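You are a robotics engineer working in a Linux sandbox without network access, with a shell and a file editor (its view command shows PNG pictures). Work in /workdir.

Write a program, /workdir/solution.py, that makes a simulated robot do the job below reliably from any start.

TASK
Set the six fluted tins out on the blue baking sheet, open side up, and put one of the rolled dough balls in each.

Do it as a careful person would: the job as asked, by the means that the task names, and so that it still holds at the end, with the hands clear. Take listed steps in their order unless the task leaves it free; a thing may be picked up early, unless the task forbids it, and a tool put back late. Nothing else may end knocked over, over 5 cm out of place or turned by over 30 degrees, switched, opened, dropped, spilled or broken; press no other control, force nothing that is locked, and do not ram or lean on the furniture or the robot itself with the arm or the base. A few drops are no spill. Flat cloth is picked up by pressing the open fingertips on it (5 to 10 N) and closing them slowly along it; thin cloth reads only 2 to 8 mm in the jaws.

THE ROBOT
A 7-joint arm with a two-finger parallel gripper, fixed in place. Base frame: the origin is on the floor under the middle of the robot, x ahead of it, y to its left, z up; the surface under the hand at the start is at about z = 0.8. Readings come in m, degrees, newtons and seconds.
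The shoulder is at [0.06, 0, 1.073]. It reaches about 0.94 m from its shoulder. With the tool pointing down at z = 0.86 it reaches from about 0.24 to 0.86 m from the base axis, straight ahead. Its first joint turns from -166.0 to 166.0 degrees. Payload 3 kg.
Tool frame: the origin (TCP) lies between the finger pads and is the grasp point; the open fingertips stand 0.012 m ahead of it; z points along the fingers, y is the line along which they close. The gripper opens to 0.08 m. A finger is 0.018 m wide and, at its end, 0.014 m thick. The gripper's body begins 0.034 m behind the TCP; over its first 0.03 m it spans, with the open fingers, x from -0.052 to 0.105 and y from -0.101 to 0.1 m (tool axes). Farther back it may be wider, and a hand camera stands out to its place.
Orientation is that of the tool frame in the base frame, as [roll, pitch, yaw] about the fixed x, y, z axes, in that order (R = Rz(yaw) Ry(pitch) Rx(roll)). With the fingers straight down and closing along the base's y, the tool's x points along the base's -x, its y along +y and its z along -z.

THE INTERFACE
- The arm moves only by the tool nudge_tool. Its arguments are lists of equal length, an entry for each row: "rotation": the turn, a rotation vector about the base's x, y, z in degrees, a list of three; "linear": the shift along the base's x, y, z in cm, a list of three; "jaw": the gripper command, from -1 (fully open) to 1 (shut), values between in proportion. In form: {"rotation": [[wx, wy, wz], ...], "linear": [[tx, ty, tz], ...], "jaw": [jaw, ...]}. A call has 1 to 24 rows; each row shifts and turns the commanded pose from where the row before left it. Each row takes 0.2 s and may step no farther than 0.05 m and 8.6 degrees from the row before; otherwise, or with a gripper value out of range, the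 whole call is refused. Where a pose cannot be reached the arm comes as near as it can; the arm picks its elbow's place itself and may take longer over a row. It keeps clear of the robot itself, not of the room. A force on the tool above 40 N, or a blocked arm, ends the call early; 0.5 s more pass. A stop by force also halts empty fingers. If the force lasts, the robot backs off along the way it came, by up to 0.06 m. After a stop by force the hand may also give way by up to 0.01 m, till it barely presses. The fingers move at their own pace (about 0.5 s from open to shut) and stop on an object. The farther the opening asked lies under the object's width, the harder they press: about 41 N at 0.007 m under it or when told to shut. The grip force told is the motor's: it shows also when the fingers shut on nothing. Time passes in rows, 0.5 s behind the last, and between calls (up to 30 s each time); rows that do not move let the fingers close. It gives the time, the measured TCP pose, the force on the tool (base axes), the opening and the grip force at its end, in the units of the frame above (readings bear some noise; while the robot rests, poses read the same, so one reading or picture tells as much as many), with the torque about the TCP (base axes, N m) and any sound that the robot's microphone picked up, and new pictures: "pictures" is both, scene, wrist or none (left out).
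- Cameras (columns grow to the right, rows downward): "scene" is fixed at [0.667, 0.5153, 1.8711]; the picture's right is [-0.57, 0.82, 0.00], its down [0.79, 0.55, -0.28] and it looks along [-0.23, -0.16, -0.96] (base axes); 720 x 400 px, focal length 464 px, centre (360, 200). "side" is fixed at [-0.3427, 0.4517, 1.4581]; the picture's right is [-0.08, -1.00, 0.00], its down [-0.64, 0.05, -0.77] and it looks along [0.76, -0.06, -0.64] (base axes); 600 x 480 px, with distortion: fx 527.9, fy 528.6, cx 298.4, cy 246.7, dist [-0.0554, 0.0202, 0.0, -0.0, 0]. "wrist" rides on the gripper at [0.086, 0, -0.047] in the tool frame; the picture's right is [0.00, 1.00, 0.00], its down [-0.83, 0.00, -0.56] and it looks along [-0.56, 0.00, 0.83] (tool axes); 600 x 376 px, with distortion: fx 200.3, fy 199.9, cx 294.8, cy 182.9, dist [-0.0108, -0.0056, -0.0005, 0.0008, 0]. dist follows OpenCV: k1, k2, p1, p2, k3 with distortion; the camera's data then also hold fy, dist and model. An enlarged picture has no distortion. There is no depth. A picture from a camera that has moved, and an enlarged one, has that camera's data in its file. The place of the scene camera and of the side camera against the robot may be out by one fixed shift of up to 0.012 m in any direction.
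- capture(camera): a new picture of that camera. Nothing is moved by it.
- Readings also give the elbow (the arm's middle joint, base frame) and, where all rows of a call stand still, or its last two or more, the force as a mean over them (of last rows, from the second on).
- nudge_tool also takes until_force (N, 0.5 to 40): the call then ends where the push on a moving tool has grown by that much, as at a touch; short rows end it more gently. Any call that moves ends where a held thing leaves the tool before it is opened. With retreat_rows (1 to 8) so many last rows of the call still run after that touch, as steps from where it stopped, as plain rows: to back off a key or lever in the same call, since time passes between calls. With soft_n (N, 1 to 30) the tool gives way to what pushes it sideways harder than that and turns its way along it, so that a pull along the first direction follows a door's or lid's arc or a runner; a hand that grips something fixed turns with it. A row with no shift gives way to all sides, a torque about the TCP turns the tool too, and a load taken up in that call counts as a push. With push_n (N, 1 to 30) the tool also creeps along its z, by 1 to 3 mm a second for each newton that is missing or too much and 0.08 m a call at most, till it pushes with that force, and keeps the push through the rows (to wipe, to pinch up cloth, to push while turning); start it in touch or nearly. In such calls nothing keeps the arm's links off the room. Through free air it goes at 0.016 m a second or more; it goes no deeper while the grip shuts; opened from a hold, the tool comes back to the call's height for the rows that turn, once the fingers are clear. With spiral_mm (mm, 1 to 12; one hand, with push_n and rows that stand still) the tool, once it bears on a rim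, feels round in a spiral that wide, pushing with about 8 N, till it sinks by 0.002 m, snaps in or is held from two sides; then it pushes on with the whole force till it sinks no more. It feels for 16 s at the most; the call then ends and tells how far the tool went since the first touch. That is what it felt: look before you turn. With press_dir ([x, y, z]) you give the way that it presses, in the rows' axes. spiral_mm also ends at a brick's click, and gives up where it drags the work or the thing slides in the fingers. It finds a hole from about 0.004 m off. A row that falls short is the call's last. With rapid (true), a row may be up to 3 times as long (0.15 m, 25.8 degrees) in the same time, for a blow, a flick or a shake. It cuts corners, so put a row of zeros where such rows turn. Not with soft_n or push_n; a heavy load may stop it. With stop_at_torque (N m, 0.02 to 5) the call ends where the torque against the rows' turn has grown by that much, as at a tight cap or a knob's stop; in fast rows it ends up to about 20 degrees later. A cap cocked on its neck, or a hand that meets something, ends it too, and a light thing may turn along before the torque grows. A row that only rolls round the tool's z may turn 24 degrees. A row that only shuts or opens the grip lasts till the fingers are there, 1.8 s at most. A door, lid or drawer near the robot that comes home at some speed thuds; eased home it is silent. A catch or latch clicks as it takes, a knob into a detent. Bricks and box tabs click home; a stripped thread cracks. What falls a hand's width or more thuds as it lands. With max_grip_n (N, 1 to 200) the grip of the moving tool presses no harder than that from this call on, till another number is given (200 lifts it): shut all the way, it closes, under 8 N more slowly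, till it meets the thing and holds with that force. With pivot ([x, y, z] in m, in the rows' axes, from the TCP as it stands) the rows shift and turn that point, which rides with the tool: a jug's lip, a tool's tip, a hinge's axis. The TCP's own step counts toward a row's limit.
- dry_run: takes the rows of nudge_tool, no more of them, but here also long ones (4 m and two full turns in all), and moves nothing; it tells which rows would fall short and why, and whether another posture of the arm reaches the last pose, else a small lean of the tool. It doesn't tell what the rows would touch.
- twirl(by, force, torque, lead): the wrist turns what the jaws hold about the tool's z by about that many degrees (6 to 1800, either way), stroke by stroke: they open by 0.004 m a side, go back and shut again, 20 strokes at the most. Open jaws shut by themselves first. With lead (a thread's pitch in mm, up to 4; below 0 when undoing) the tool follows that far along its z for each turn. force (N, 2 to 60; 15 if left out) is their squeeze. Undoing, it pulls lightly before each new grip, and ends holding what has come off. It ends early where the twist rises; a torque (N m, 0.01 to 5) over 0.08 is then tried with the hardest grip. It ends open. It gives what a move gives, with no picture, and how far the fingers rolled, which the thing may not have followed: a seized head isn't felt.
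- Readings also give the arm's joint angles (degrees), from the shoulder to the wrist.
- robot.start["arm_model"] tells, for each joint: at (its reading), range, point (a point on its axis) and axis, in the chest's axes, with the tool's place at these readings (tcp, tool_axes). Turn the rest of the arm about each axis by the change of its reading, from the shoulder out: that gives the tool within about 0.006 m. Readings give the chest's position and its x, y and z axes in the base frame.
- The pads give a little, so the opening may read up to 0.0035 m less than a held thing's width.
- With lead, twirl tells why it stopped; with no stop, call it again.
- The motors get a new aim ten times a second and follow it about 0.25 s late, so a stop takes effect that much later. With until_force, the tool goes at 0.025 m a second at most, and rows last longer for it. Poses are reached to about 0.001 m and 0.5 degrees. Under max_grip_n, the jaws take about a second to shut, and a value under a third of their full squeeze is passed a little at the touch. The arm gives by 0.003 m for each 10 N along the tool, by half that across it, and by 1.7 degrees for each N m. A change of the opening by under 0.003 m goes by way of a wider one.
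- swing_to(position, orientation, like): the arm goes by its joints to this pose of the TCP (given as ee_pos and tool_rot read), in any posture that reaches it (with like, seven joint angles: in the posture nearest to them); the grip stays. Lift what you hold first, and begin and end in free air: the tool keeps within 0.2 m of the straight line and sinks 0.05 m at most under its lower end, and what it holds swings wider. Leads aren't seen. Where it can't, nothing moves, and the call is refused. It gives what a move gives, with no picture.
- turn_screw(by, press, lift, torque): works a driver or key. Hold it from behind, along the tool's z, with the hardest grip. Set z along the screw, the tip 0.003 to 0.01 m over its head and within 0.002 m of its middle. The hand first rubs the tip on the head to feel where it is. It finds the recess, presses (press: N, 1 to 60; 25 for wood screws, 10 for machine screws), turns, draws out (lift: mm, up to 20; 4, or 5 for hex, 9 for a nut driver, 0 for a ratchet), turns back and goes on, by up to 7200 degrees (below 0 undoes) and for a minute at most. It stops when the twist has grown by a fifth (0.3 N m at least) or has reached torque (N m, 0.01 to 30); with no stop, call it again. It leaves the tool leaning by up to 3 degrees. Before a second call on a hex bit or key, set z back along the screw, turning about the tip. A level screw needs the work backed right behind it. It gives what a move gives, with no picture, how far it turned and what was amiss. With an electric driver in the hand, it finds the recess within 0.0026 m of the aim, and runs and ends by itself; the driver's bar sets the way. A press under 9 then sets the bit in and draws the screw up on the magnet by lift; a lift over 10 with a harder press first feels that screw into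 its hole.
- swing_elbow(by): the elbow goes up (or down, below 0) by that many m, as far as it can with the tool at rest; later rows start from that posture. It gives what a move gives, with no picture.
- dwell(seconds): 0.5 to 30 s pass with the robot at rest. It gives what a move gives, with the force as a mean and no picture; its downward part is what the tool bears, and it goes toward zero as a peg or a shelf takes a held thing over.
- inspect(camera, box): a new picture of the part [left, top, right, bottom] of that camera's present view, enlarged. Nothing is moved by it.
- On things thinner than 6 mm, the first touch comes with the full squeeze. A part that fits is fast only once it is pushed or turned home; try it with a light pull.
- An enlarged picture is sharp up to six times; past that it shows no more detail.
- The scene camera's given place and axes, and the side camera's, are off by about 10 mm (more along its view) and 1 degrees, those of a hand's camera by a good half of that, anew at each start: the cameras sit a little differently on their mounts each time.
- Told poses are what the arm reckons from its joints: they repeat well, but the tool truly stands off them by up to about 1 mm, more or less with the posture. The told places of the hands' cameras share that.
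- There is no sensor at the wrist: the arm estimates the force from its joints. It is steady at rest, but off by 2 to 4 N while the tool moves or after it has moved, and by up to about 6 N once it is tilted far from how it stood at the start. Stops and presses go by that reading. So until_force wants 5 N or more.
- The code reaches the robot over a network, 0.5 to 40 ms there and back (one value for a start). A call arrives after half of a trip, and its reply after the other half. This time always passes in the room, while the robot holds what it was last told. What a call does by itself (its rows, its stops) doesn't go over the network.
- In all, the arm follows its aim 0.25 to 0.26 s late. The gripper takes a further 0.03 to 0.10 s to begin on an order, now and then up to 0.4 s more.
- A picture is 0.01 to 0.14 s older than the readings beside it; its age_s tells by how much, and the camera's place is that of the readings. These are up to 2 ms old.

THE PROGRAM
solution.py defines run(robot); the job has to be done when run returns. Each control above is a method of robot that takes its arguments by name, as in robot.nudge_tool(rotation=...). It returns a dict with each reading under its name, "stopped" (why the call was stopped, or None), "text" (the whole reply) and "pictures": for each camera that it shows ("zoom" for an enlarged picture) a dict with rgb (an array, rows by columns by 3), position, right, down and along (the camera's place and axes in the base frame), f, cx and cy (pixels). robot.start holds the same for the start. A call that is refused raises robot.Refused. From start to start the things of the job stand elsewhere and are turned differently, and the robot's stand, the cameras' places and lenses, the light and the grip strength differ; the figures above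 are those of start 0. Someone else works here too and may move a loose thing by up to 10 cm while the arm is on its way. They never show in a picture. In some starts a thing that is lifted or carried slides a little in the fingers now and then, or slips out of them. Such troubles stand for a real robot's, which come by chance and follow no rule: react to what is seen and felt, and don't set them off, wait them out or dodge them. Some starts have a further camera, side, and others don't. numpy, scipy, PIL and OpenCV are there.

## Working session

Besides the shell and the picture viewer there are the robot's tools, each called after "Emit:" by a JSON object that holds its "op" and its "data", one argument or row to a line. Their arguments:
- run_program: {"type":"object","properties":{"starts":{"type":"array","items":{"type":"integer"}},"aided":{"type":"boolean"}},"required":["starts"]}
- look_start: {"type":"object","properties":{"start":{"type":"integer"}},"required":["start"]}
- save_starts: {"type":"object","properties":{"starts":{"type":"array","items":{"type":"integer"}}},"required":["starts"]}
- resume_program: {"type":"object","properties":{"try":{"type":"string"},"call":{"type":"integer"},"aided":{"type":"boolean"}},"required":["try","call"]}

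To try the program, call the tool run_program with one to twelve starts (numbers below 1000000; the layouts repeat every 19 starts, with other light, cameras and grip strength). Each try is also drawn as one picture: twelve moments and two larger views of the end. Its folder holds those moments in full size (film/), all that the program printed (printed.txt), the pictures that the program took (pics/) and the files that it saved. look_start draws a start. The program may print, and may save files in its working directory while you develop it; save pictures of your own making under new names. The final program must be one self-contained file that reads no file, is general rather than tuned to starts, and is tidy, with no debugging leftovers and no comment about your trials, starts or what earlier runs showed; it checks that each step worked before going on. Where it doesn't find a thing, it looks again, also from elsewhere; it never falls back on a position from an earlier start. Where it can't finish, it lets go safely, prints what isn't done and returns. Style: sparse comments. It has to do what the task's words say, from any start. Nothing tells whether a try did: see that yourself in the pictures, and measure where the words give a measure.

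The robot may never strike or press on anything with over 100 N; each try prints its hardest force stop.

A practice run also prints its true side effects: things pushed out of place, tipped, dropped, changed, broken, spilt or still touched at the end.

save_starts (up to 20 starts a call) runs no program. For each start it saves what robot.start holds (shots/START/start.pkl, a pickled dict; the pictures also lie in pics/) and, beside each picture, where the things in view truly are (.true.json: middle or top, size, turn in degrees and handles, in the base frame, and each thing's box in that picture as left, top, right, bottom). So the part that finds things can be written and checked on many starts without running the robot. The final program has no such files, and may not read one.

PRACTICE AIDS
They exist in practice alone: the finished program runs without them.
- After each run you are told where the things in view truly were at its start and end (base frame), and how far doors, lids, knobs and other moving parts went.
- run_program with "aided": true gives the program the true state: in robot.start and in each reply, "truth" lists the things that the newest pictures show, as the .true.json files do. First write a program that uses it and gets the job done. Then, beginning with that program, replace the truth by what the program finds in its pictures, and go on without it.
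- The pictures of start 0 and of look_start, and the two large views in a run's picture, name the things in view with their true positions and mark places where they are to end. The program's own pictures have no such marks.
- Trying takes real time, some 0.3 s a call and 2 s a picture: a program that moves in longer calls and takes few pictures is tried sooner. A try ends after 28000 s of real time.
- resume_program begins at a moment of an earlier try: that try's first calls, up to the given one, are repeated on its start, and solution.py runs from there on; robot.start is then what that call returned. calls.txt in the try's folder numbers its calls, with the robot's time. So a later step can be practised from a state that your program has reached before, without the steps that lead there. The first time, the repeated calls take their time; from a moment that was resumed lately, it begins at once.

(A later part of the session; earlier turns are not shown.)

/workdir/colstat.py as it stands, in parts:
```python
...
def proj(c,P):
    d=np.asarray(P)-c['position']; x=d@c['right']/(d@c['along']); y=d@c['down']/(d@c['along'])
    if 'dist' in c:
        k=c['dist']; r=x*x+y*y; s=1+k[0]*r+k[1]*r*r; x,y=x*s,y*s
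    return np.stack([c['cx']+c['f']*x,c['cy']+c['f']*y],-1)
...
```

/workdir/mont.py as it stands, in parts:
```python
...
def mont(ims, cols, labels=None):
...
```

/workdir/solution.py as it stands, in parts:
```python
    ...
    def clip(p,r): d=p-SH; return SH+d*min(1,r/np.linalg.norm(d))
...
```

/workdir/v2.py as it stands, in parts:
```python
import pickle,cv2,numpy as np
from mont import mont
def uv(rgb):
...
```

View /workdir/tmp/a.png

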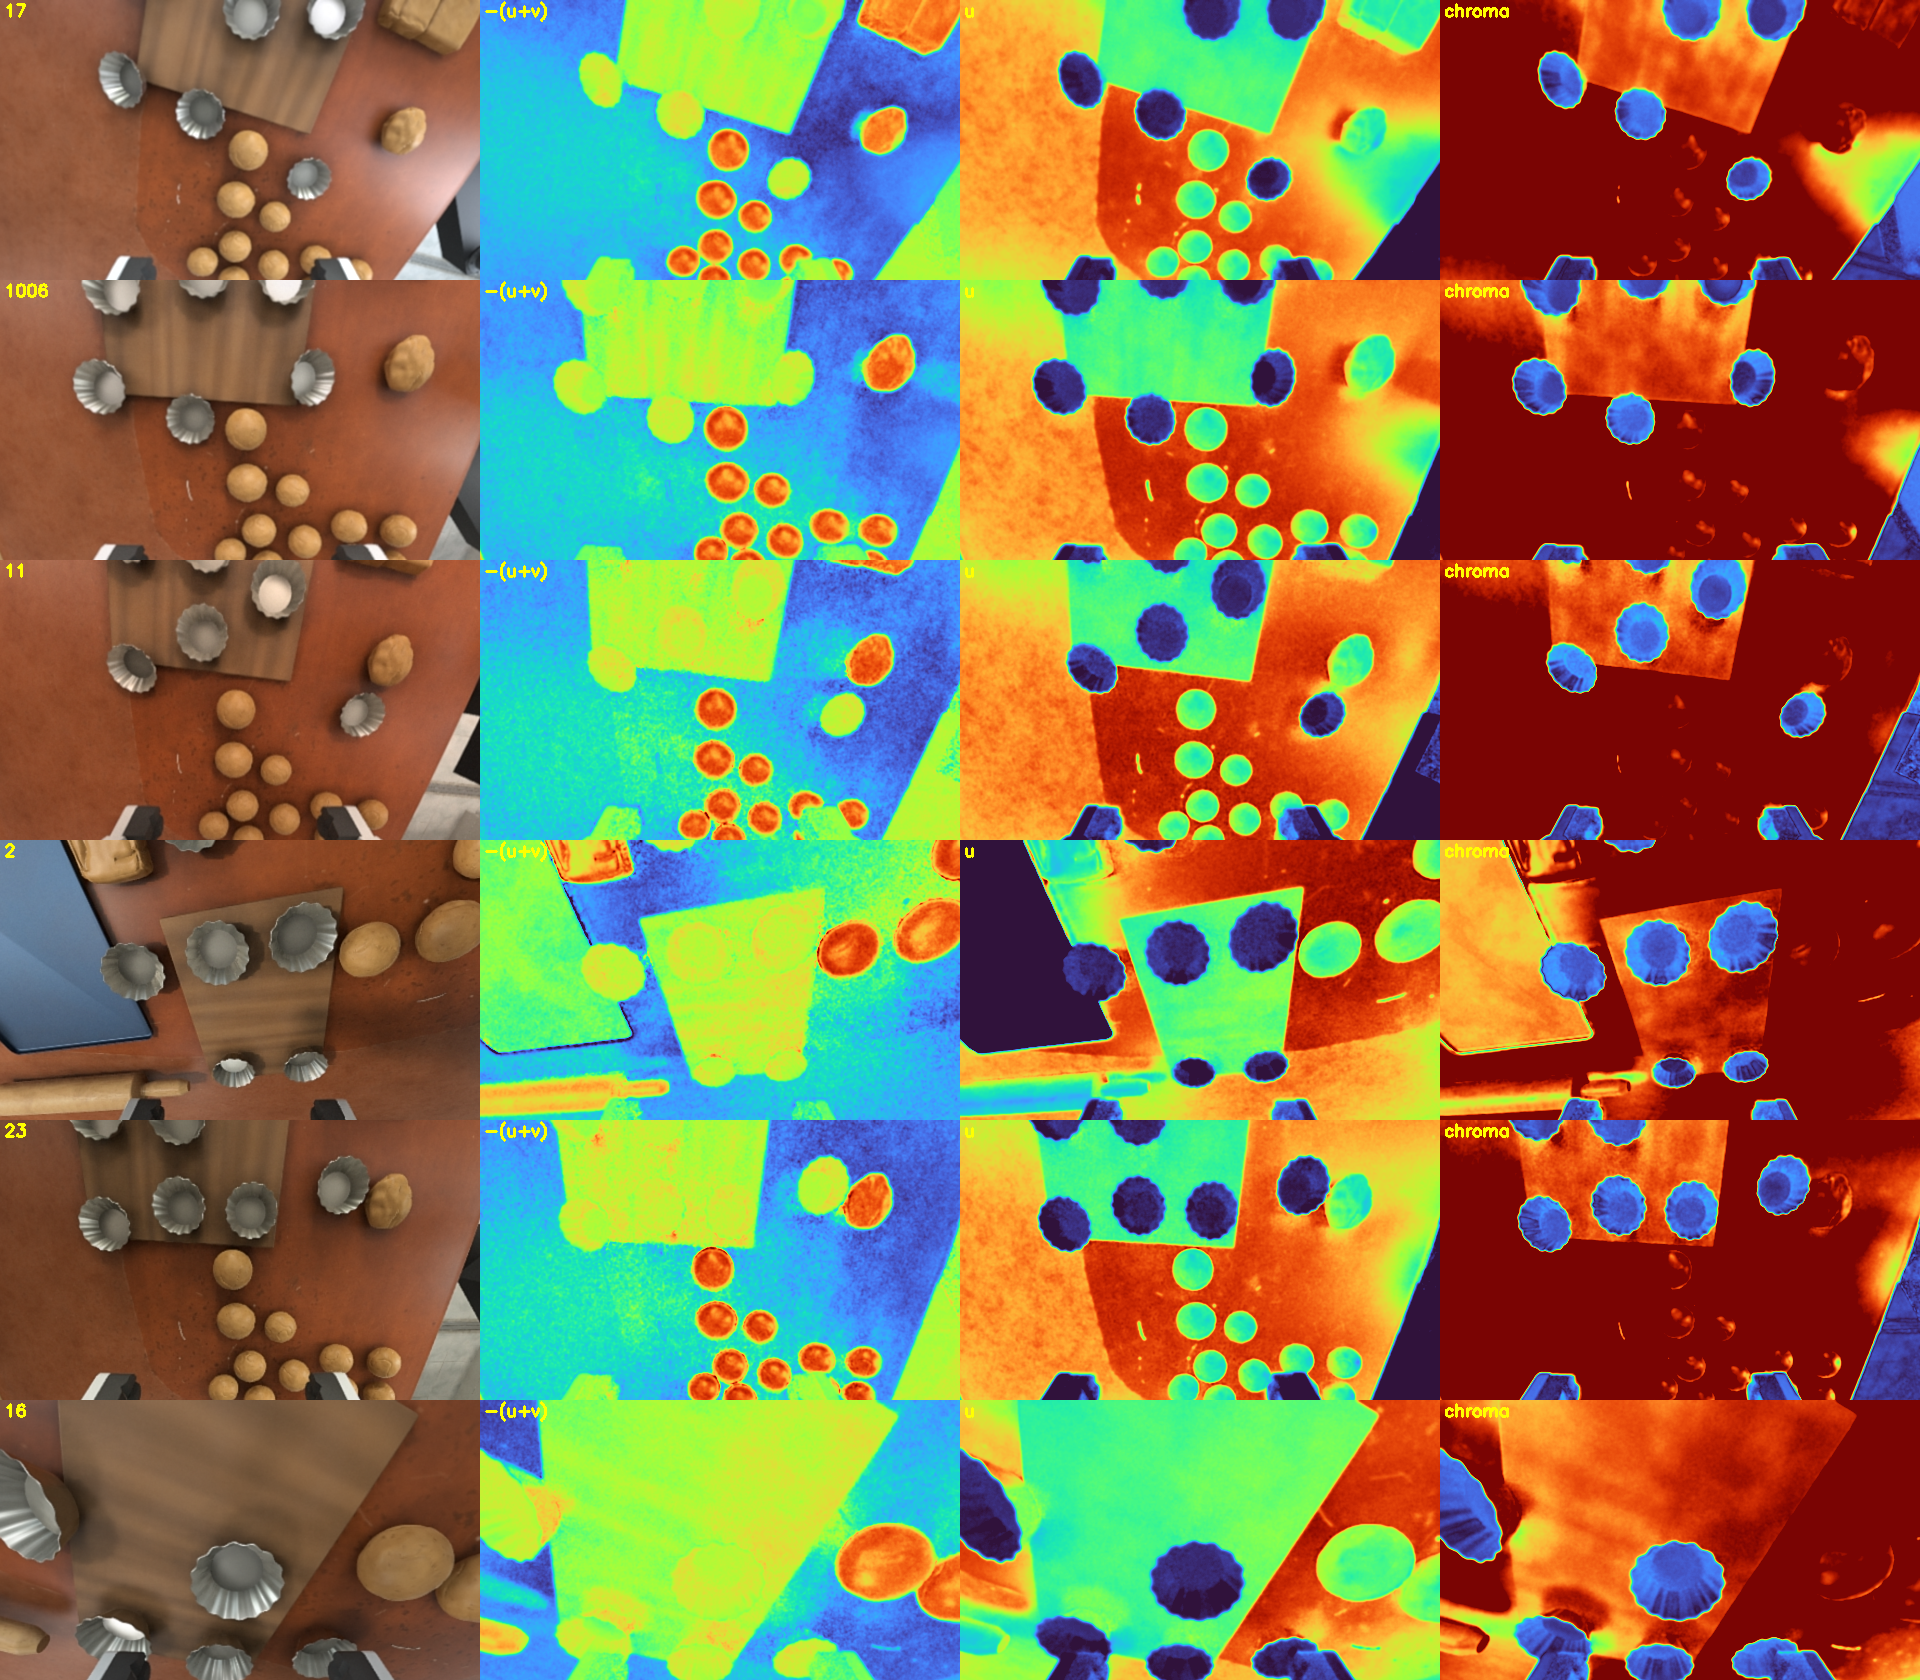

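```bash
mkdir -p /workdir/src && cd /workdir && cat > src/p1_vision.py <<'E'
"""Sets six fluted tins out on the blue baking sheet and puts a dough ball in each."""
from dataclasses import dataclass, field

import cv2
import numpy as np
from scipy import ndimage
from scipy.optimize import least_squares
from scipy.spatial.transform import Rotation

TABLE = 0.80
SHOULDER = np.array([0.06, 0.0, 1.073])
UP = np.array([0.0, 0.0, 1.0])
TIN_RADIUS, TIN_HEIGHT = 0.030, 0.023
BALL_RADIUS, BALL_SQUAT = 0.025, 0.78
NOMINAL_Z = {"tin": TABLE + 0.028, "ball": TABLE + 0.019}
NOMINAL_RADIUS = {"tin": TIN_RADIUS, "ball": BALL_RADIUS}
FINGER_ROW = 0.635

CELL = 0.003
GRID_X, GRID_Y = np.arange(-0.35, 1.1, CELL), np.arange(-1.0, 1.05, CELL)
GRID = np.stack(np.meshgrid(GRID_X, GRID_Y, indexing="ij"), -1)


def unit(v):
    return v / np.linalg.norm(v, axis=-1, keepdims=True)


def at_height(xy, z):
    xy = np.asarray(xy, float)[..., :2]
    return np.concatenate([xy, np.full(xy.shape[:-1] + (1,), z)], -1)


def apart(a, b):
    return float(np.hypot(a[0] - b[0], a[1] - b[1]))


def heading(degrees):
    a = np.radians(degrees)
    return np.stack([np.cos(a), np.sin(a), np.zeros_like(a)], -1)


def log_chroma(rgb):
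    image = cv2.GaussianBlur(rgb.astype(np.float32), (0, 0), 0.8) + 4
    return np.log(image[..., 0] / image[..., 1]), np.log(image[..., 2] / image[..., 1]), image


def grey_point(pictures):
    """The colour cast of a camera: the chroma of the grey things in its pictures."""
    samples = []
    for picture in pictures:
        u, v, image = log_chroma(picture["rgb"])
        lit = (image.max(2) < 235) & (image.min(2) > 40)
        samples.append(np.c_[u[lit], v[lit]][::7])
    samples, grey = np.vstack(samples), np.array([0.03, -0.06])
    for radius in (0.16, 0.12, 0.08, 0.06):
        near = samples[np.linalg.norm(samples - grey, axis=1) < radius]
        if len(near) > 50:
            grey = np.median(near, 0)
    return grey


class View:
    """A picture with its camera geometry and colour scores (positive inside a class)."""

    def __init__(self, picture, grey, mount=None):
        self.told_origin = np.array(picture["position"], float)
        self.told_axes = Rotation.from_matrix(
            np.array([picture[k] for k in ("right", "down", "along")], float)).as_matrix()
        self.focal = np.array([picture["f"], picture.get("fy", picture["f"])], float)
        self.middle = np.array([picture["cx"], picture["cy"]], float)
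        self.dist = np.array(picture.get("dist", np.zeros(5)), float)
        self.on_hand = mount is not None
        self.set_mount(mount if self.on_hand else np.zeros(6))
        u, v, self.image = log_chroma(picture["rgb"])
        u, v = u - np.float32(grey[0]), v - np.float32(grey[1])
        self.rows, self.columns = u.shape
        self.score = {
            "ball": np.minimum(-(u + v) - 0.075, 0.5 * (u - v) - 0.15),
            "tin": 0.18 - np.hypot(u, v),
            "sheet": 0.5 * (v - u) - 0.11,
            "table": np.minimum(u - 0.17, u + v + 0.07),
        }

    def set_mount(self, mount):
        self.origin = self.told_origin + mount[:3] @ self.told_axes
        self.axes = Rotation.from_rotvec(mount[3:]).as_matrix() @ self.told_axes

    def pixels(self, points, whole=False):
        """Where points fall in the picture, and whether they are in its usable part."""
        local = (points - self.origin) @ self.axes.T
        depth = np.maximum(local[..., 2], 1e-3)
        x, y = np.clip(local[..., 0] / depth, -2, 2), np.clip(local[..., 1] / depth, -1.3, 1.3)
        k1, k2, p1, p2, k3 = self.dist
        rr = x * x + y * y
        radial = 1 + rr * (k1 + rr * (k2 + rr * k3))
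        column = (x * radial + 2 * p1 * x * y + p2 * (rr + 2 * x * x)) * self.focal[0] + self.middle[0]
        row = (y * radial + p1 * (rr + 2 * y * y) + 2 * p2 * x * y) * self.focal[1] + self.middle[1]
        last_row = self.rows * FINGER_ROW if self.on_hand and not whole else self.rows - 2
        seen = (local[..., 2] > 0.01) & (column > 1) & (column < self.columns - 2) & (row > 1) & (row < last_row)
        return np.stack([column, row], -1).astype(np.float32), seen

    def sample(self, image, points, whole=False):
        pixels, seen = self.pixels(points, whole)
        return cv2.remap(image, pixels, None, cv2.INTER_LINEAR, borderMode=cv2.BORDER_REPLICATE), seen

    def slant(self, points):
        """How far from the vertical the points are seen, in degrees."""
        return np.degrees(np.arccos(unit(self.origin - points)[..., 2]))


@dataclass(eq=False)
class Thing:
    """A tin (centre and normal of its rim) or a ball, with the outlines that it was fitted to."""
    kind: str
    centre: np.ndarray
    radius: float
    normal: np.ndarray = field(default_factory=UP.copy)
    outlines: list = field(default_factory=list)

    @property
    def lean(self):
        return float(np.degrees(np.arccos(self.normal[2])))

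    def misfit(self, view, rays):
        """Distances in m from the model's outline to rays given in the camera's axes."""
        rays, offset = rays @ view.axes, self.centre - view.origin
        if self.kind == "ball":
            stretch = np.array([1, 1, 1 / BALL_SQUAT])
            return np.linalg.norm(np.cross(unit(rays * stretch), offset * stretch), axis=1) - self.radius
        hits = rays * (offset @ self.normal / np.minimum(rays @ self.normal, -0.05))[:, None]
        return np.linalg.norm(hits - offset, axis=1) - self.radius

    def residuals(self):
        """Misfits in units of their expected scatter, then the priors on shape and height."""
        parts = [self.misfit(view, rays) / scatter(view, self.centre) for view, rays in self.outlines]
        rise = self.centre[2] - NOMINAL_Z[self.kind]
        if self.kind == "ball":
            return np.concatenate(parts + [[rise / 0.002, (self.radius - BALL_RADIUS) / 0.004]])
        return np.concatenate(parts + [[rise / 0.004, (self.radius - TIN_RADIUS) / 0.0005], self.normal[:2] / 0.15])

    def pack(self):
        return np.r_[self.centre, self.radius, 0.03 * self.normal[:2] / self.normal[2]][:6 if self.kind == "tin" else 4]

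    def unpack(self, values):
        self.centre, self.radius = values[:3].copy(), float(values[3])
        if self.kind == "tin":
            self.normal = unit(np.r_[values[4:6] / 0.03, 1])

    def fit(self):
        def residuals(values):
            self.unpack(values)
            return self.residuals()
        self.unpack(least_squares(residuals, self.pack(), loss="soft_l1", f_scale=0.6, x_scale=0.01, max_nfev=25).x)


def scatter(view, point):
    return 0.001 + 1.2 * np.linalg.norm(point - view.origin) / view.focal[0]


def trace(view, thing, spokes=48):
    """Rays, in the camera's axes, to where the thing's colour ends along each spoke."""
    reach = np.arange(0.45, 1.75, 0.02) * NOMINAL_RADIUS[thing.kind]
    ways = heading(np.arange(spokes) * 360 / spokes)
    score, seen = view.sample(view.score[thing.kind], thing.centre + ways[:, None] * reach[:, None])
    outside = ndimage.minimum_filter1d(score < 0, 7, axis=1, origin=-3)
    outside[:, 0] = False
    each, first = np.arange(spokes), outside.argmax(1)
    found = (first > 0) & (score[each, first - 1] >= 0) & seen[each, first] & seen[:, 0]
    inner, outer = score[each, first - 1][found], score[each, first][found]
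    edge = reach[first[found] - 1] + (reach[1] - reach[0]) * inner / (inner - outer)
    return unit(thing.centre + ways[found] * edge[:, None] - view.origin) @ view.axes.T, spokes


def outline_at(view, kind, xy):
    """The round thing whose colour covers this place, or None."""
    thing = Thing(kind, at_height(xy, NOMINAL_Z[kind]), NOMINAL_RADIUS[kind])
    for _ in range(2):
        rays, spokes = trace(view, thing)
        if len(rays) < 0.5 * spokes:
            return None
        thing.outlines = [(view, rays)]
        thing.fit()
    close = np.abs(thing.misfit(view, rays)) < 0.0008 + 0.7 * scatter(view, thing.centre)
    low, high = (0.026, 0.035) if kind == "tin" else (0.019, 0.034)
    if close.sum() < 0.62 * spokes or not low < thing.radius < high or abs(thing.centre[2] - NOMINAL_Z[kind]) > 0.03:
        return None
    thing.outlines = [(view, rays[close])]
    return thing


def find_round(view, kind, slant=52):
    points = at_height(GRID, NOMINAL_Z[kind])
    score, seen = view.sample(view.score[kind], points)
    mask = (ndimage.gaussian_filter(np.clip(score, -0.08, 0.08), 0.8) > 0) & seen
    if kind == "ball":
        mask = ndimage.binary_fill_holes(mask)
    depth = ndimage.gaussian_filter(cv2.distanceTransform(mask.astype(np.uint8), cv2.DIST_L2, 5), 1.0) * CELL
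    peaks = (depth == ndimage.maximum_filter(depth, 9)) & (depth > 0.55 * NOMINAL_RADIUS[kind]) & (depth < 0.04)
    things = []
    for point in points[peaks][np.argsort(-depth[peaks])]:
        if view.slant(point) > slant or any(apart(point, t.centre) < 0.03 for t in things):
            continue
        thing = outline_at(view, kind, point)
        if thing and all(apart(thing.centre, t.centre) > 0.03 for t in things):
            things.append(thing)
    return things


def merge(sightings, within):
    """Joins the sightings of one thing from several views."""
    things = []
    for new in sorted(sightings, key=lambda t: t.outlines[0][0].slant(t.centre)):
        match = [t for t in things if t.kind == new.kind and apart(t.centre, new.centre) < within]
        if match:
            match[0].outlines += new.outlines
        else:
            things.append(new)
    return things


def calibrate(views, things):
    """Finds how the hand camera truly sits, by making its views of the things agree."""
    things = [t for t in things if len(t.outlines) > 1]
    ends = np.cumsum([6] + [len(t.pack()) for t in things])

    def residuals(values):
        for view in views:
            view.set_mount(values[:6])
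        for thing, start, end in zip(things, ends, ends[1:]):
            thing.unpack(values[start:end])
        return np.concatenate([values[:6] / np.repeat([0.004, 0.007], 3)] + [t.residuals() for t in things])

    rows = np.cumsum([6] + [len(t.residuals()) for t in things])
    pattern = np.zeros((rows[-1], ends[-1]), bool)
    pattern[:, :6] = True
    for k in range(len(things)):
        pattern[rows[k]:rows[k + 1], ends[k]:ends[k + 1]] = True
    values = least_squares(residuals, np.concatenate([np.zeros(6)] + [t.pack() for t in things]), loss="soft_l1",
                           f_scale=0.6, x_scale=0.01, jac_sparsity=pattern, max_nfev=30).x
    residuals(values)
    return values[:6]
E
cat > t1.py <<'E'
import pickle,sys,time,numpy as np,cv2
sys.path.insert(0,'src')
from p1_vision import *
np.set_printoptions(precision=1,suppress=True,linewidth=200)
def truth(rec):
    T={}
    for r in rec:
        for t in r['truth']: T[(t['name'],round(t['centre'][0],2),round(t['centre'][1],2))]=t
    return list(T.values())
for s in (17,1006,11,2,23,16):
    rec=pickle.load(open(f'runs/008_start{s}/rec.pkl','rb'))
    pics=[r['pictures']['wrist'] for r in rec]
    g=grey_point(pics); t0=time.time()
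    views=[View(p,g,np.zeros(6)) for p in pics[1:7]]
    S=[t for v in views for k in ('tin','ball') for t in find_round(v,k)]
    t1=time.time()
    things=merge(S,0.03); m=calibrate(views,things)
    for t in things: t.fit()
    print(s,'mount mm',m[:3]*1000,'deg',np.degrees(m[3:]),'n',len(S),'tins',sum(t.kind=='tin' for t in things),'balls',sum(t.kind=='ball' for t in things),'time %.1f %.1f'%(t1-t0,time.time()-t1))
    E={'tin':[],'ball':[]}
    for T in truth(rec):
        k='tin' if 'tin' in T['name'] else 'ball' if 'ball' in T['name'] else None
        if not k: continue
        c=np.array(T['centre']); b=min([t for t in things if t.kind==k],key=lambda t:apart(t.centre,c))
        if k=='tin':
            e=(b.centre-0.0115*b.normal-c)*1000; print('   tin',e,'r %.1f'%(b.radius*1000),'lean %.0f/%d'%(b.lean,T['tilt']),len(b.outlines))
        else: E[k].append(np.r_[(b.centre-c)*1000,b.radius*2000-1000*np.mean(T['size'][:2])])
    print('   balls mean',np.mean(E['ball'],0),'sd',np.std(E['ball'],0))
E
python3 t1.py
```

```text
17 mount mm [ 0.6 -2.6 -4.7] deg [ 0.2 -0.1  0.3] n 39 tins 6 balls 16 time 2.3 0.3
   tin [1.  0.6 0.3] r 30.2 lean 3/0 2
   tin [ 0.7  1.4 -0.3] r 31.7 lean 2/0 2
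   tin [0.5 0.2 0.2] r 31.0 lean 13/13 4
   tin [0.4 0.6 0.1] r 31.4 lean 2/0 4
   tin [-0.  -0.3  0.4] r 30.2 lean 16/18 3
   tin [-2.4  2.5  0.7] r 30.2 lean 19/21 1Traceback (most recent call last):
  File "/workdir/t1.py", line 27, in <module>
    else: E[k].append(np.r_[(b.centre-c)*1000,b.radius*2000-1000*np.mean(T['size'][:2])])
                                                                         ~^^^^^^^^
KeyError: 'size'
```

```bash
cd /workdir && python3 - <<'E'
import pickle
rec=pickle.load(open(f'runs/008_start17/rec.pkl','rb'))
for t in rec[0]['truth']:
    if 'ball' in t['name']: print(t)
E
```

```text
{'name': 'dough ball', 'centre': [0.178, 0.694, 0.818], 'corners': [[0.197, 0.711, 0.815], [0.171, 0.718, 0.818], [0.158, 0.677, 0.814], [0.194, 0.675, 0.814]], 'top_z': 0.837}
{'name': 'dough ball', 'centre': [0.181, 0.627, 0.819], 'corners': [[0.191, 0.653, 0.814], [0.16, 0.642, 0.819], [0.167, 0.606, 0.819], [0.203, 0.614, 0.819]], 'top_z': 0.838}
{'name': 'dough ball', 'centre': [0.257, 0.587, 0.82], 'corners': [[0.279, 0.604, 0.816], [0.24, 0.608, 0.816], [0.239, 0.565, 0.821], [0.279, 0.569, 0.821]], 'top_z': 0.841}
{'name': 'dough ball', 'centre': [0.316, 0.536, 0.82], 'corners': [[0.32, 0.562, 0.815], [0.29, 0.545, 0.82], [0.307, 0.511, 0.82], [0.342, 0.526, 0.82]], 'top_z': 0.84}
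{'name': 'dough ball', 'centre': [0.069, 0.746, 0.819], 'corners': [[0.095, 0.744, 0.814], [0.061, 0.772, 0.815], [0.045, 0.739, 0.815], [0.067, 0.72, 0.815]], 'top_z': 0.838}
{'name': 'dough ball', 'centre': [0.113, 0.666, 0.82], 'corners': [[0.129, 0.689, 0.82], [0.091, 0.682, 0.82], [0.099, 0.644, 0.82], [0.137, 0.651, 0.821]], 'top_z': 0.84}
{'name': 'dough ball', 'centre': [0.201, 0.545, 0.817], 'corners': [[0.221, 0.556, 0.818], [0.19, 0.567, 0.817], [0.178, 0.54, 0.813], [0.212, 0.525, 0.817]], 'top_z': 0.835}
{'name': 'dough ball', 'centre': [-0.003, 0.741, 0.819], 'corners': [[0.016, 0.759, 0.819], [-0.024, 0.754, 0.814], [-0.021, 0.721, 0.819], [0.019, 0.727, 0.815]], 'top_z': 0.839}
{'name': 'dough ball', 'centre': [0.035, 0.663, 0.82], 'corners': [[0.059, 0.675, 0.821], [0.029, 0.691, 0.816], [0.01, 0.657, 0.815], [0.047, 0.638, 0.821]], 'top_z': 0.841}
```

```bash
cd /workdir && python3 - <<'E'
s=open('t1.py').read()
s=s.replace("1000*np.mean(T['size'][:2])","1000*diam(T)").replace("def truth","def diam(T):\n    c=np.array(T['corners'])[:,:2]; return (np.linalg.norm(c[0]-c[2])+np.linalg.norm(c[1]-c[3]))/2\ndef truth")
open('t1.py','w').write(s)
E
python3 t1.py
```

```text
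17 mount mm [ 0.6 -2.6 -4.7] deg [ 0.2 -0.1  0.3] n 39 tins 6 balls 16 time 2.7 0.5
   tin [1.  0.6 0.3] r 30.2 lean 3/0 2
   tin [ 0.7  1.4 -0.3] r 31.7 lean 2/0 2
   tin [0.5 0.2 0.2] r 31.0 lean 13/13 4
   tin [0.4 0.6 0.1] r 31.4 lean 2/0 4
   tin [-0.  -0.3  0.4] r 30.2 lean 16/18 3
   tin [-2.4  2.5  0.7] r 30.2 lean 19/21 1
   balls mean [ 2.  -2.6 -0.4  1.3] sd [0.9 1.4 0.7 0.7]
1006 mount mm [-0.5  1.8 11.1] deg [-0.8  0.1  0.1] n 34 tins 6 balls 13 time 2.0 0.3
   tin [ 0.  -0.3 -1.2] r 30.2 lean 18/20 2
   tin [ 0.7  0.4 -2.2] r 31.6 lean 1/0 3
   tin [-0.  -0.9 -1.4] r 30.9 lean 2/0 3
   tin [ 0.1 -0.1 -2.2] r 31.3 lean 2/0 3
   tin [-0.8 -0.  -0.7] r 30.5 lean 4/0 3
   tin [ 0.3  0.7 -2.9] r 31.3 lean 1/0 2
   balls mean [ 1.7 -3.7 -0.7  1.2] sd [1.3 1.6 1.1 0.5]
11 mount mm [-2.7  3.9 -4.9] deg [-0.1 -0.2  0.3] n 38 tins 6 balls 13 time 1.3 0.3
   tin [ 4.7 -0.6  4.8] r 30.0 lean 2/0 1
   tin [ 0.7 -0.6 -1.1] r 31.2 lean 1/0 5
   tin [ 0.4 -0.3 -1. ] r 31.2 lean 0/0 4
   tin [ 1.4 -0.1 -2.1] r 30.9 lean 3/0 3
   tin [ 0.7 -0.  -1.6] r 30.8 lean 21/22 4
   tin [ 2.3 -0.5 -3.1] r 30.8 lean 3/0 2
   balls mean [-0.7 -3.6 -0.9  1.8] sd [1.1 2.1 1.2 0.7]
2 mount mm [ 0.1 -5.9 -8.8] deg [0.3 0.2 0.2] n 40 tins 6 balls 14 time 1.3 0.3
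   tin [ 0.5  0.6 -1.2] r 31.0 lean 1/0 4
   tin [-0.3  0.7 -1.4] r 31.6 lean 12/13 3
   tin [ 0.9  1.  -1.2] r 31.2 lean 1/0 5
   tin [ 1.2  0.9 -1.2] r 30.8 lean 1/0 3
   tin [ 1.6  0.5 -3.2] r 30.4 lean 3/0 2
   tin [ 1.2  0.3 -2.5] r 30.8 lean 2/0 3
   balls mean [-2.9 -0.8 -0.7  0.5] sd [1.4 1.2 1.  0.9]
23 mount mm [ 4.9 -1.1  4.7] deg [ 0.4 -0.5 -0.3] n 38 tins 6 balls 13 time 2.0 0.4
   tin [-0.1  0.2 -4.2] r 31.3 lean 1/0 5
   tin [-0.4  0.7 -4.2] r 30.9 lean 1/0 3
   tin [-0.5 -0.1 -3.2] r 31.5 lean 1/0 4
   tin [ 0.2  0.2 -4.5] r 31.1 lean 2/0 3
   tin [-0.8 -0.2 -4.2] r 31.1 lean 3/0 2
   tin [ 0.2 -0.1 -4.7] r 31.4 lean 1/0 2
   balls mean [ 1.8 -2.3 -1.7  2.5] sd [1.6 1.7 2.3 0.9]
16 mount mm [0.2 4.6 8.6] deg [ 0.1  0.6 -0.2] n 36 tins 6 balls 13 time 1.5 0.4
   tin [ 0.1  1.5 -1. ] r 31.1 lean 1/0 5
   tin [-0.2  0.4  0.3] r 31.2 lean 11/13 2
   tin [-0.3  1.4 -0.8] r 30.7 lean 2/0 3
   tin [-0.   0.9 -0.8] r 30.6 lean 12/15 3
   tin [ 0.   1.6 -1.6] r 31.0 lean 2/0 3
   tin [ 1.1  1.3 -2.1] r 31.2 lean 3/0 2
   balls mean [-1.3 -1.  -0.7  0.3] sd [0.9 1.6 1.  0.5]
```

```bash
cd /workdir && cat > t2.py <<'E'
import pickle,sys,time,numpy as np,cv2
sys.path.insert(0,'src')
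from p1_vision import *
np.set_printoptions(precision=2,suppress=True,linewidth=200)
def diam(T):
    c=np.array(T['corners'])[:,:2]; return (np.linalg.norm(c[0]-c[2])+np.linalg.norm(c[1]-c[3]))/2
def truth(rec):
    T={}
    for r in rec:
        for t in r['truth']: T[(t['name'],round(t['centre'][0],2),round(t['centre'][1],2))]=t
    return list(T.values())
D=[]
for s in (17,1006,11,2,23,16):
    rec=pickle.load(open(f'runs/008_start{s}/rec.pkl','rb'))
    pics=[r['pictures']['wrist'] for r in rec]
    g=grey_point(pics)
    views=[View(p,g,np.zeros(6)) for p in pics]
    S=[t for v in views for k in ('tin','ball') for t in find_round(v,k)]
    T=truth(rec); obs=[]
    for t in S:
        c=[q for q in T if t.kind in q['name'] and apart(q['centre'],t.centre)<0.025]
        if c and (t.kind=='ball' or c[0]['tilt']==0): obs.append((t,c[0]))
    def res(m,kinds=('tin',)):
        for v in views: v.set_mount(m[:6])
        out=[]
        for t,q in obs:
            if t.kind!='tin': continue
            v,r=t.outlines[0]; th=Thing('tin',np.array(q['centre'])+[0,0,0.0112],m[6]); d=np.linalg.norm(th.centre-v.origin)
            out.append((th.misfit(v,r)-m[7]*d/200)/scatter(v,th.centre))
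        return np.concatenate(out)
    f=least_squares(res,np.r_[np.zeros(6),0.03,0],loss='soft_l1',x_scale=[.01]*7+[1]); m=f.x; res(m)
    print(s,'mount',m[:3]*1000,np.degrees(m[3:6]),'R',m[6]*1000,'px',m[7],'rms',np.std(f.fun))
    for t,q in obs:
        v,r=t.outlines[0]
        if t.kind=='ball': D.append((s,v.origin.copy(),r@v.axes,np.array(q['centre']),diam(q),q['top_z']))
pickle.dump(D,open('tmp/balls.pkl','wb'))
def res(p):
    out=[]
    for s,o,r,c,d,top in D:
        st=np.array([1,1,1/p[0]]); off=c+[0,0,p[1]]-o
        out.append(np.linalg.norm(np.cross(unit(r*st),off*st),axis=1)-d/2-p[2]-p[3]*np.linalg.norm(off)/200)
    return np.concatenate(out)*1000
f=least_squares(res,[0.78,0,0,0],loss='soft_l1',x_scale=[1,.01,.01,1]); print('squat,dz,dr,px',f.x*[1,1000,1000,1],np.std(f.fun))
E
python3 t2.py
```

```text
17 mount [ 1.95 -2.73 -5.05] [0.22 0.15 0.42] R 31.22715247759655 px 0.16676398130306544 rms 0.37463209819174953
1006 mount [-1.2   2.03  9.39] [-0.61  0.04  0.04] R 31.626050131993786 px -0.12452913571570544 rms 0.35586570017575897
11 mount [-2.53  1.38 -6.35] [ 0.44 -0.18  0.41] R 31.660069660342334 px -0.29366901154811953 rms 0.32356589794646434
2 mount [ -1.28  -6.51 -10.52] [0.66 0.18 0.11] R 31.19327986396771 px 0.031016681588761214 rms 0.40712167513160535
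23 mount [4.09 1.71 1.58] [ 0.32 -0.62 -0.33] R 31.26361796242847 px 0.1044854034381067 rms 0.4278000243905121
16 mount [-0.35  3.95  8.65] [ 0.32  0.71 -0.42] R 30.97027383826396 px 0.21666600987016038 rms 0.4355921937604688
squat,dz,dr,px [ 0.87 -3.36  1.81 -0.73] 1.8632709157904186
```

```bash
cd /workdir && cat > t3.py <<'E'
import pickle,sys,numpy as np
sys.path.insert(0,'src')
from p1_vision import *
import matplotlib; matplotlib.use('Agg'); import matplotlib.pyplot as plt
np.set_printoptions(precision=2,suppress=True,linewidth=200)
D=pickle.load(open('tmp/balls.pkl','rb'))
G={}
for d in D: G.setdefault((d[0],round(d[3][0],2),round(d[3][1],2)),[]).append(d)
G={k:v for k,v in G.items() if len(v)>=4}
print(len(G))
def fit(v,sq,z,px):
    st=np.array([1,1,1/sq])
    def res(p):
        return np.concatenate([np.linalg.norm(np.cross(unit(r*st),(np.r_[p[:2],z]-o)*st),axis=1)-p[2]-px*np.linalg.norm(c-o)/200 for s,o,r,c,d,top in v])*1000
    f=least_squares(res,np.r_[v[0][3][:2],0.025],x_scale=.01); return f
for sq in (0.7,0.8,0.9):
  for z in (0.814,0.816,0.818,0.82):
    F=[fit(v,sq,z,0) for v in G.values()]
    E=np.array([np.r_[f.x[:2]-v[0][3][:2],2*f.x[2]-v[0][4]]*1000 for f,v in zip(F,G.values())])
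    print(sq,z,'rms %.2f'%np.std(np.concatenate([f.fun for f in F])),E.mean(0),E.std(0))
fig,ax=plt.subplots(3,6,figsize=(18,9))
for a,(k,v) in zip(ax.flat,G.items()):
    for s,o,r,c,d,top in v:
        sl=np.degrees(np.arccos(unit(o-c)[2]))
        st=np.array([1,1,1/0.8]); cc=np.r_[c[:2],0.817]; rr=unit(r*st); off=(cc-o)*st
        p=rr*(rr@off)[:,None]-off
        e=np.linalg.norm(p,axis=1); ang=np.arctan2(p[:,1],p[:,0]); a.plot(e*np.cos(ang)*1000,e*np.sin(ang)*1000,'.',ms=3,label='%d'%sl)
    a.add_patch(plt.Circle((0,0),d*500,fill=False)); a.set_aspect(1); a.legend(fontsize=7,loc='center'); a.set_title(str(k))
plt.tight_layout(); plt.savefig('tmp/a.png',dpi=90)
E
python3 t3.py
```

```text
Traceback (most recent call last):
  File "/workdir/t3.py", line 4, in <module>
    import matplotlib; matplotlib.use('Agg'); import matplotlib.pyplot as plt
    ^^^^^^^^^^^^^^^^^
ModuleNotFoundError: No module named 'matplotlib'
```

View /workdir/tmp/a.png

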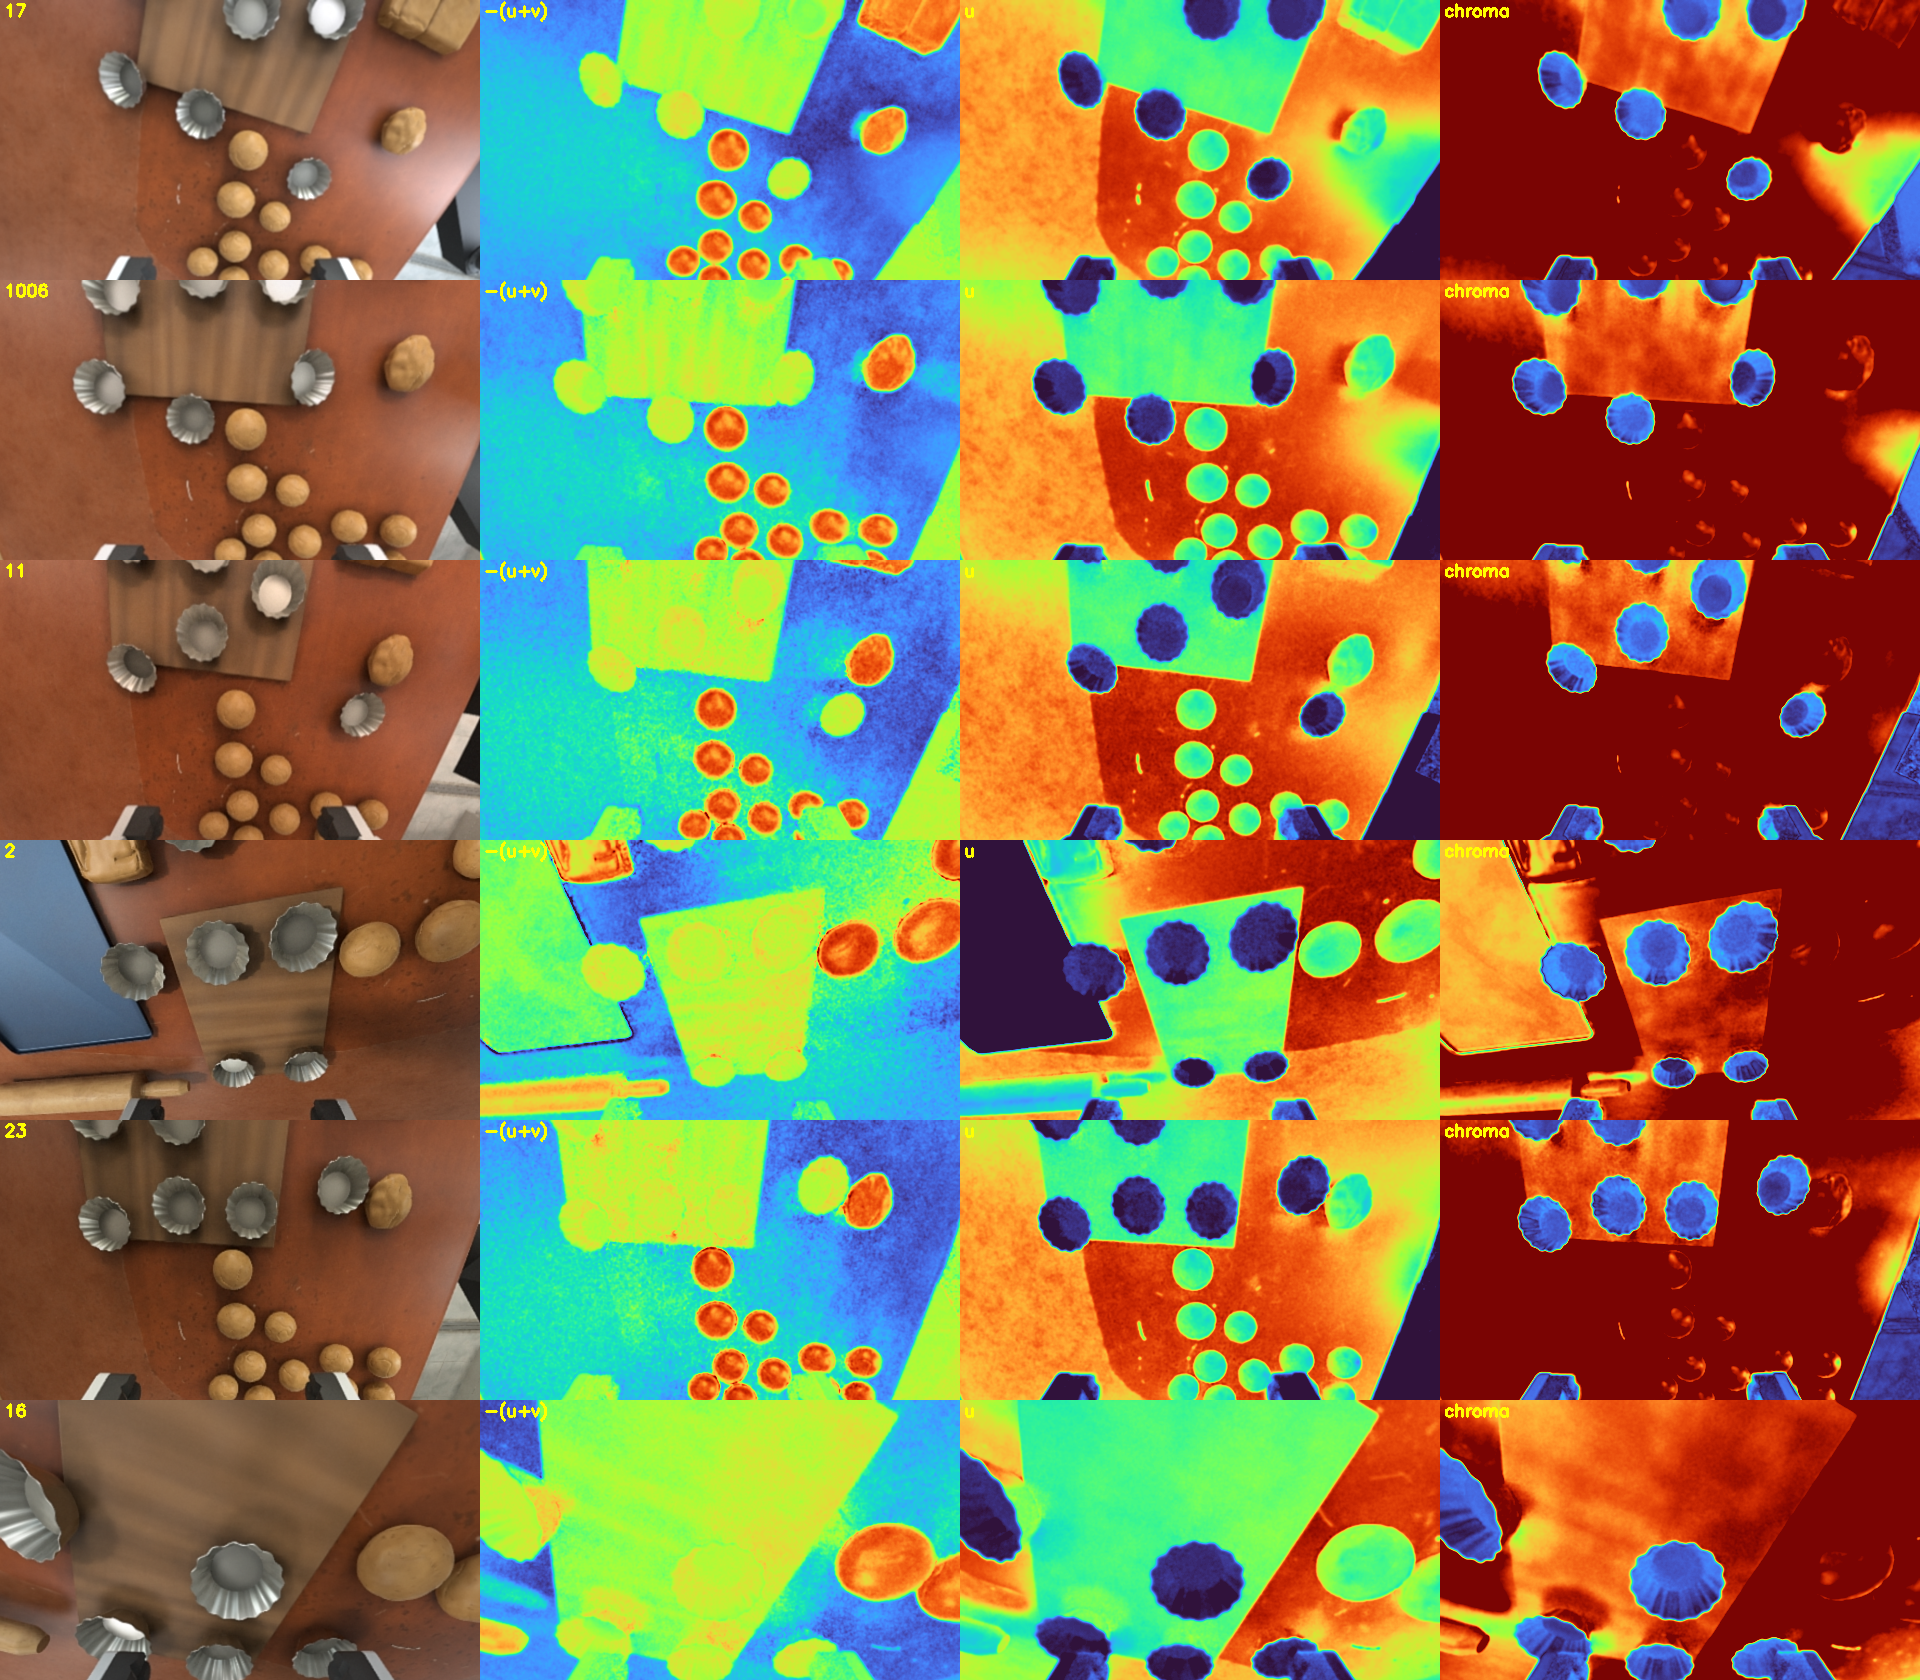

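```bash
cd /workdir && python3 - <<'E'
s=open('t3.py').read()
s=s.replace("import matplotlib; matplotlib.use('Agg'); import matplotlib.pyplot as plt","from mont import mont")
s=s[:s.index("fig,ax")]+'''
ims=[]
for k,v in list(G.items())[:12]:
    I=np.zeros((240,240,3),np.uint8)
    for s,o,r,c,d,top in v:
        sl=np.degrees(np.arccos(unit(o-c)[2]))
        st=np.array([1,1,1/0.85]); cc=np.r_[c[:2],0.816]; rr=unit(r*st); off=(cc-o)*st
        p=rr*(rr@off)[:,None]-off
        e=np.linalg.norm(p,axis=1); ang=np.arctan2(p[:,1],p[:,0]); col=[int(x) for x in cv2.applyColorMap(np.uint8([[sl*4.5]]),cv2.COLORMAP_JET)[0,0]]
        for x,y in zip(e*np.cos(ang),e*np.sin(ang)): cv2.circle(I,(int(120+x*3500),int(120+y*3500)),1,col,-1)
        w=unit((o-c)[:2]); cv2.line(I,(120,120),(int(120+w[0]*sl),int(120+w[1]*sl)),col,1)
    cv2.circle(I,(120,120),int(d*1750),(255,255,255),1); ims.append(I)
cv2.imwrite('tmp/a.png',mont(ims,6,[k[0] for k in G][:12]))
'''
open('t3.py','w').write(s)
E
python3 t3.py
```

```text
14
0.7 0.814 rms 2.00 [ 0.34 -0.02  3.13] [0.56 0.98 1.35]
0.7 0.816 rms 1.56 [ 0.12 -0.43  2.67] [0.69 0.79 1.32]
0.7 0.818 rms 1.34 [-0.09 -0.84  2.26] [0.92 0.74 1.29]
0.7 0.82 rms 1.46 [-0.31 -1.25  1.89] [1.19 0.86 1.26]
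0.8 0.814 rms 1.79 [ 0.27 -0.13  2.39] [0.6  0.92 1.31]
0.8 0.816 rms 1.38 [ 0.07 -0.52  1.95] [0.75 0.78 1.28]
0.8 0.818 rms 1.22 [-0.13 -0.91  1.56] [0.98 0.77 1.26]
0.8 0.82 rms 1.39 [-0.33 -1.29  1.2 ] [1.24 0.9  1.24]
0.9 0.814 rms 1.66 [ 0.22 -0.23  1.64] [0.65 0.89 1.29]
0.9 0.816 rms 1.29 [ 0.03 -0.6   1.23] [0.81 0.79 1.27]
0.9 0.818 rms 1.19 [-0.16 -0.96  0.86] [1.04 0.81 1.25]
0.9 0.82 rms 1.42 [-0.34 -1.33  0.52] [1.28 0.95 1.23]
```

View /workdir/tmp/a.png

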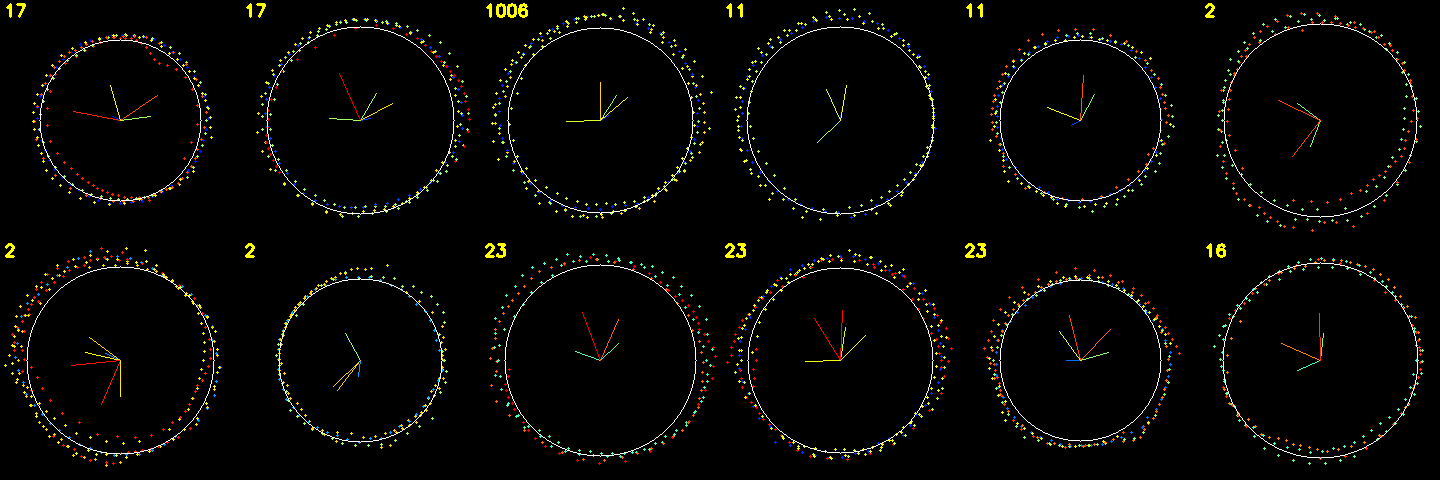

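```bash
cd /workdir && python3 - <<'E'
s=open('src/p1_vision.py').read()
a=s.index("def trace"); b=s.index("def outline_at")
s=s[:a]+'''def trace(view, thing):
    """Rays, in the camera's axes, to where the thing's colour ends along each spoke."""
    reach = np.arange(0.45, 1.85, 0.02) * NOMINAL_RADIUS[thing.kind]
    ways = heading(np.arange(SPOKES) * 360 / SPOKES)
    score, seen = view.sample(view.score[thing.kind], thing.centre + ways[:, None] * reach[:, None])
    outside = ndimage.minimum_filter1d(score < 0, 7, axis=1, origin=-3)
    first = outside.argmax(1)
    beyond = np.arange(len(reach)) - first[:, None]
    window = (beyond > -6) & (beyond < (14 if thing.kind == "ball" else 5))
    fall = np.maximum(-np.gradient(score, axis=1), 0) ** 3 * window
    found = (first > 0) & (seen | (beyond > 4)).all(1) & (fall.sum(1) > 0)
    edge = fall[found] @ reach / fall[found].sum(1)
    return unit(thing.centre + ways[found] * edge[:, None] - view.origin) @ view.axes.T


'''+s[b:]
s=s.replace("rays, spokes = trace","rays = trace").replace("* spokes","* SPOKES").replace("FINGER_ROW = 0.635","FINGER_ROW = 0.635\nSPOKES = 48")
s=s.replace("TIN_RADIUS, TIN_HEIGHT = 0.030","TIN_RADIUS, TIN_HEIGHT = 0.0313").replace("0.025, 0.78","0.025, 0.85").replace("TABLE + 0.019}","TABLE + 0.0175}")
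open('src/p1_vision.py','w').write(s)
E
python3 t2.py; python3 t3.py
```

```text
17 mount [ 2.07 -2.99 -5.09] [0.28 0.17 0.44] R 32.17521098129145 px 0.048701867687581564 rms 0.32137630755573376
1006 mount [-1.15  1.82  9.48] [-0.57  0.03  0.05] R 31.872540713538033 px 0.24972474250730226 rms 0.3354631070217028
11 mount [-2.4   1.42 -6.38] [ 0.44 -0.18  0.46] R 32.0868555289642 px -0.008267744206467906 rms 0.3052536352901548
2 mount [ -1.28  -6.62 -10.52] [0.67 0.17 0.13] R 31.434239504078185 px 0.32960693208821823 rms 0.39563088629170345
23 mount [4.11 1.61 1.52] [ 0.34 -0.63 -0.31] R 31.33890085692713 px 0.5299230403129334 rms 0.4193652893242138
16 mount [-0.3   3.85  8.56] [ 0.35  0.72 -0.39] R 31.57550323460806 px 0.33588798645963325 rms 0.4291564770285709
squat,dz,dr,px [ 0.85 -2.93  1.84  0.31] 1.6284608098550726
14
0.7 0.814 rms 1.95 [0.25 0.29 5.98] [0.45 0.85 0.76]
0.7 0.816 rms 1.51 [ 0.02 -0.11  5.51] [0.45 0.62 0.74]
0.7 0.818 rms 1.31 [-0.21 -0.51  5.08] [0.64 0.57 0.73]
0.7 0.82 rms 1.46 [-0.44 -0.91  4.7 ] [0.9  0.74 0.73]
0.8 0.814 rms 1.73 [0.18 0.18 5.18] [0.44 0.78 0.73]
0.8 0.816 rms 1.32 [-0.03 -0.2   4.74] [0.5  0.6  0.71]
0.8 0.818 rms 1.19 [-0.25 -0.58  4.33] [0.7  0.61 0.71]
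0.8 0.82 rms 1.41 [-0.46 -0.96  3.97] [0.94 0.78 0.7 ]
0.9 0.814 rms 1.60 [0.11 0.07 4.39] [0.46 0.73 0.72]
0.9 0.816 rms 1.25 [-0.09 -0.29  3.97] [0.55 0.6  0.71]
0.9 0.818 rms 1.19 [-0.28 -0.64  3.58] [0.75 0.65 0.71]
0.9 0.82 rms 1.45 [-0.48 -0.99  3.24] [0.99 0.83 0.71]
```

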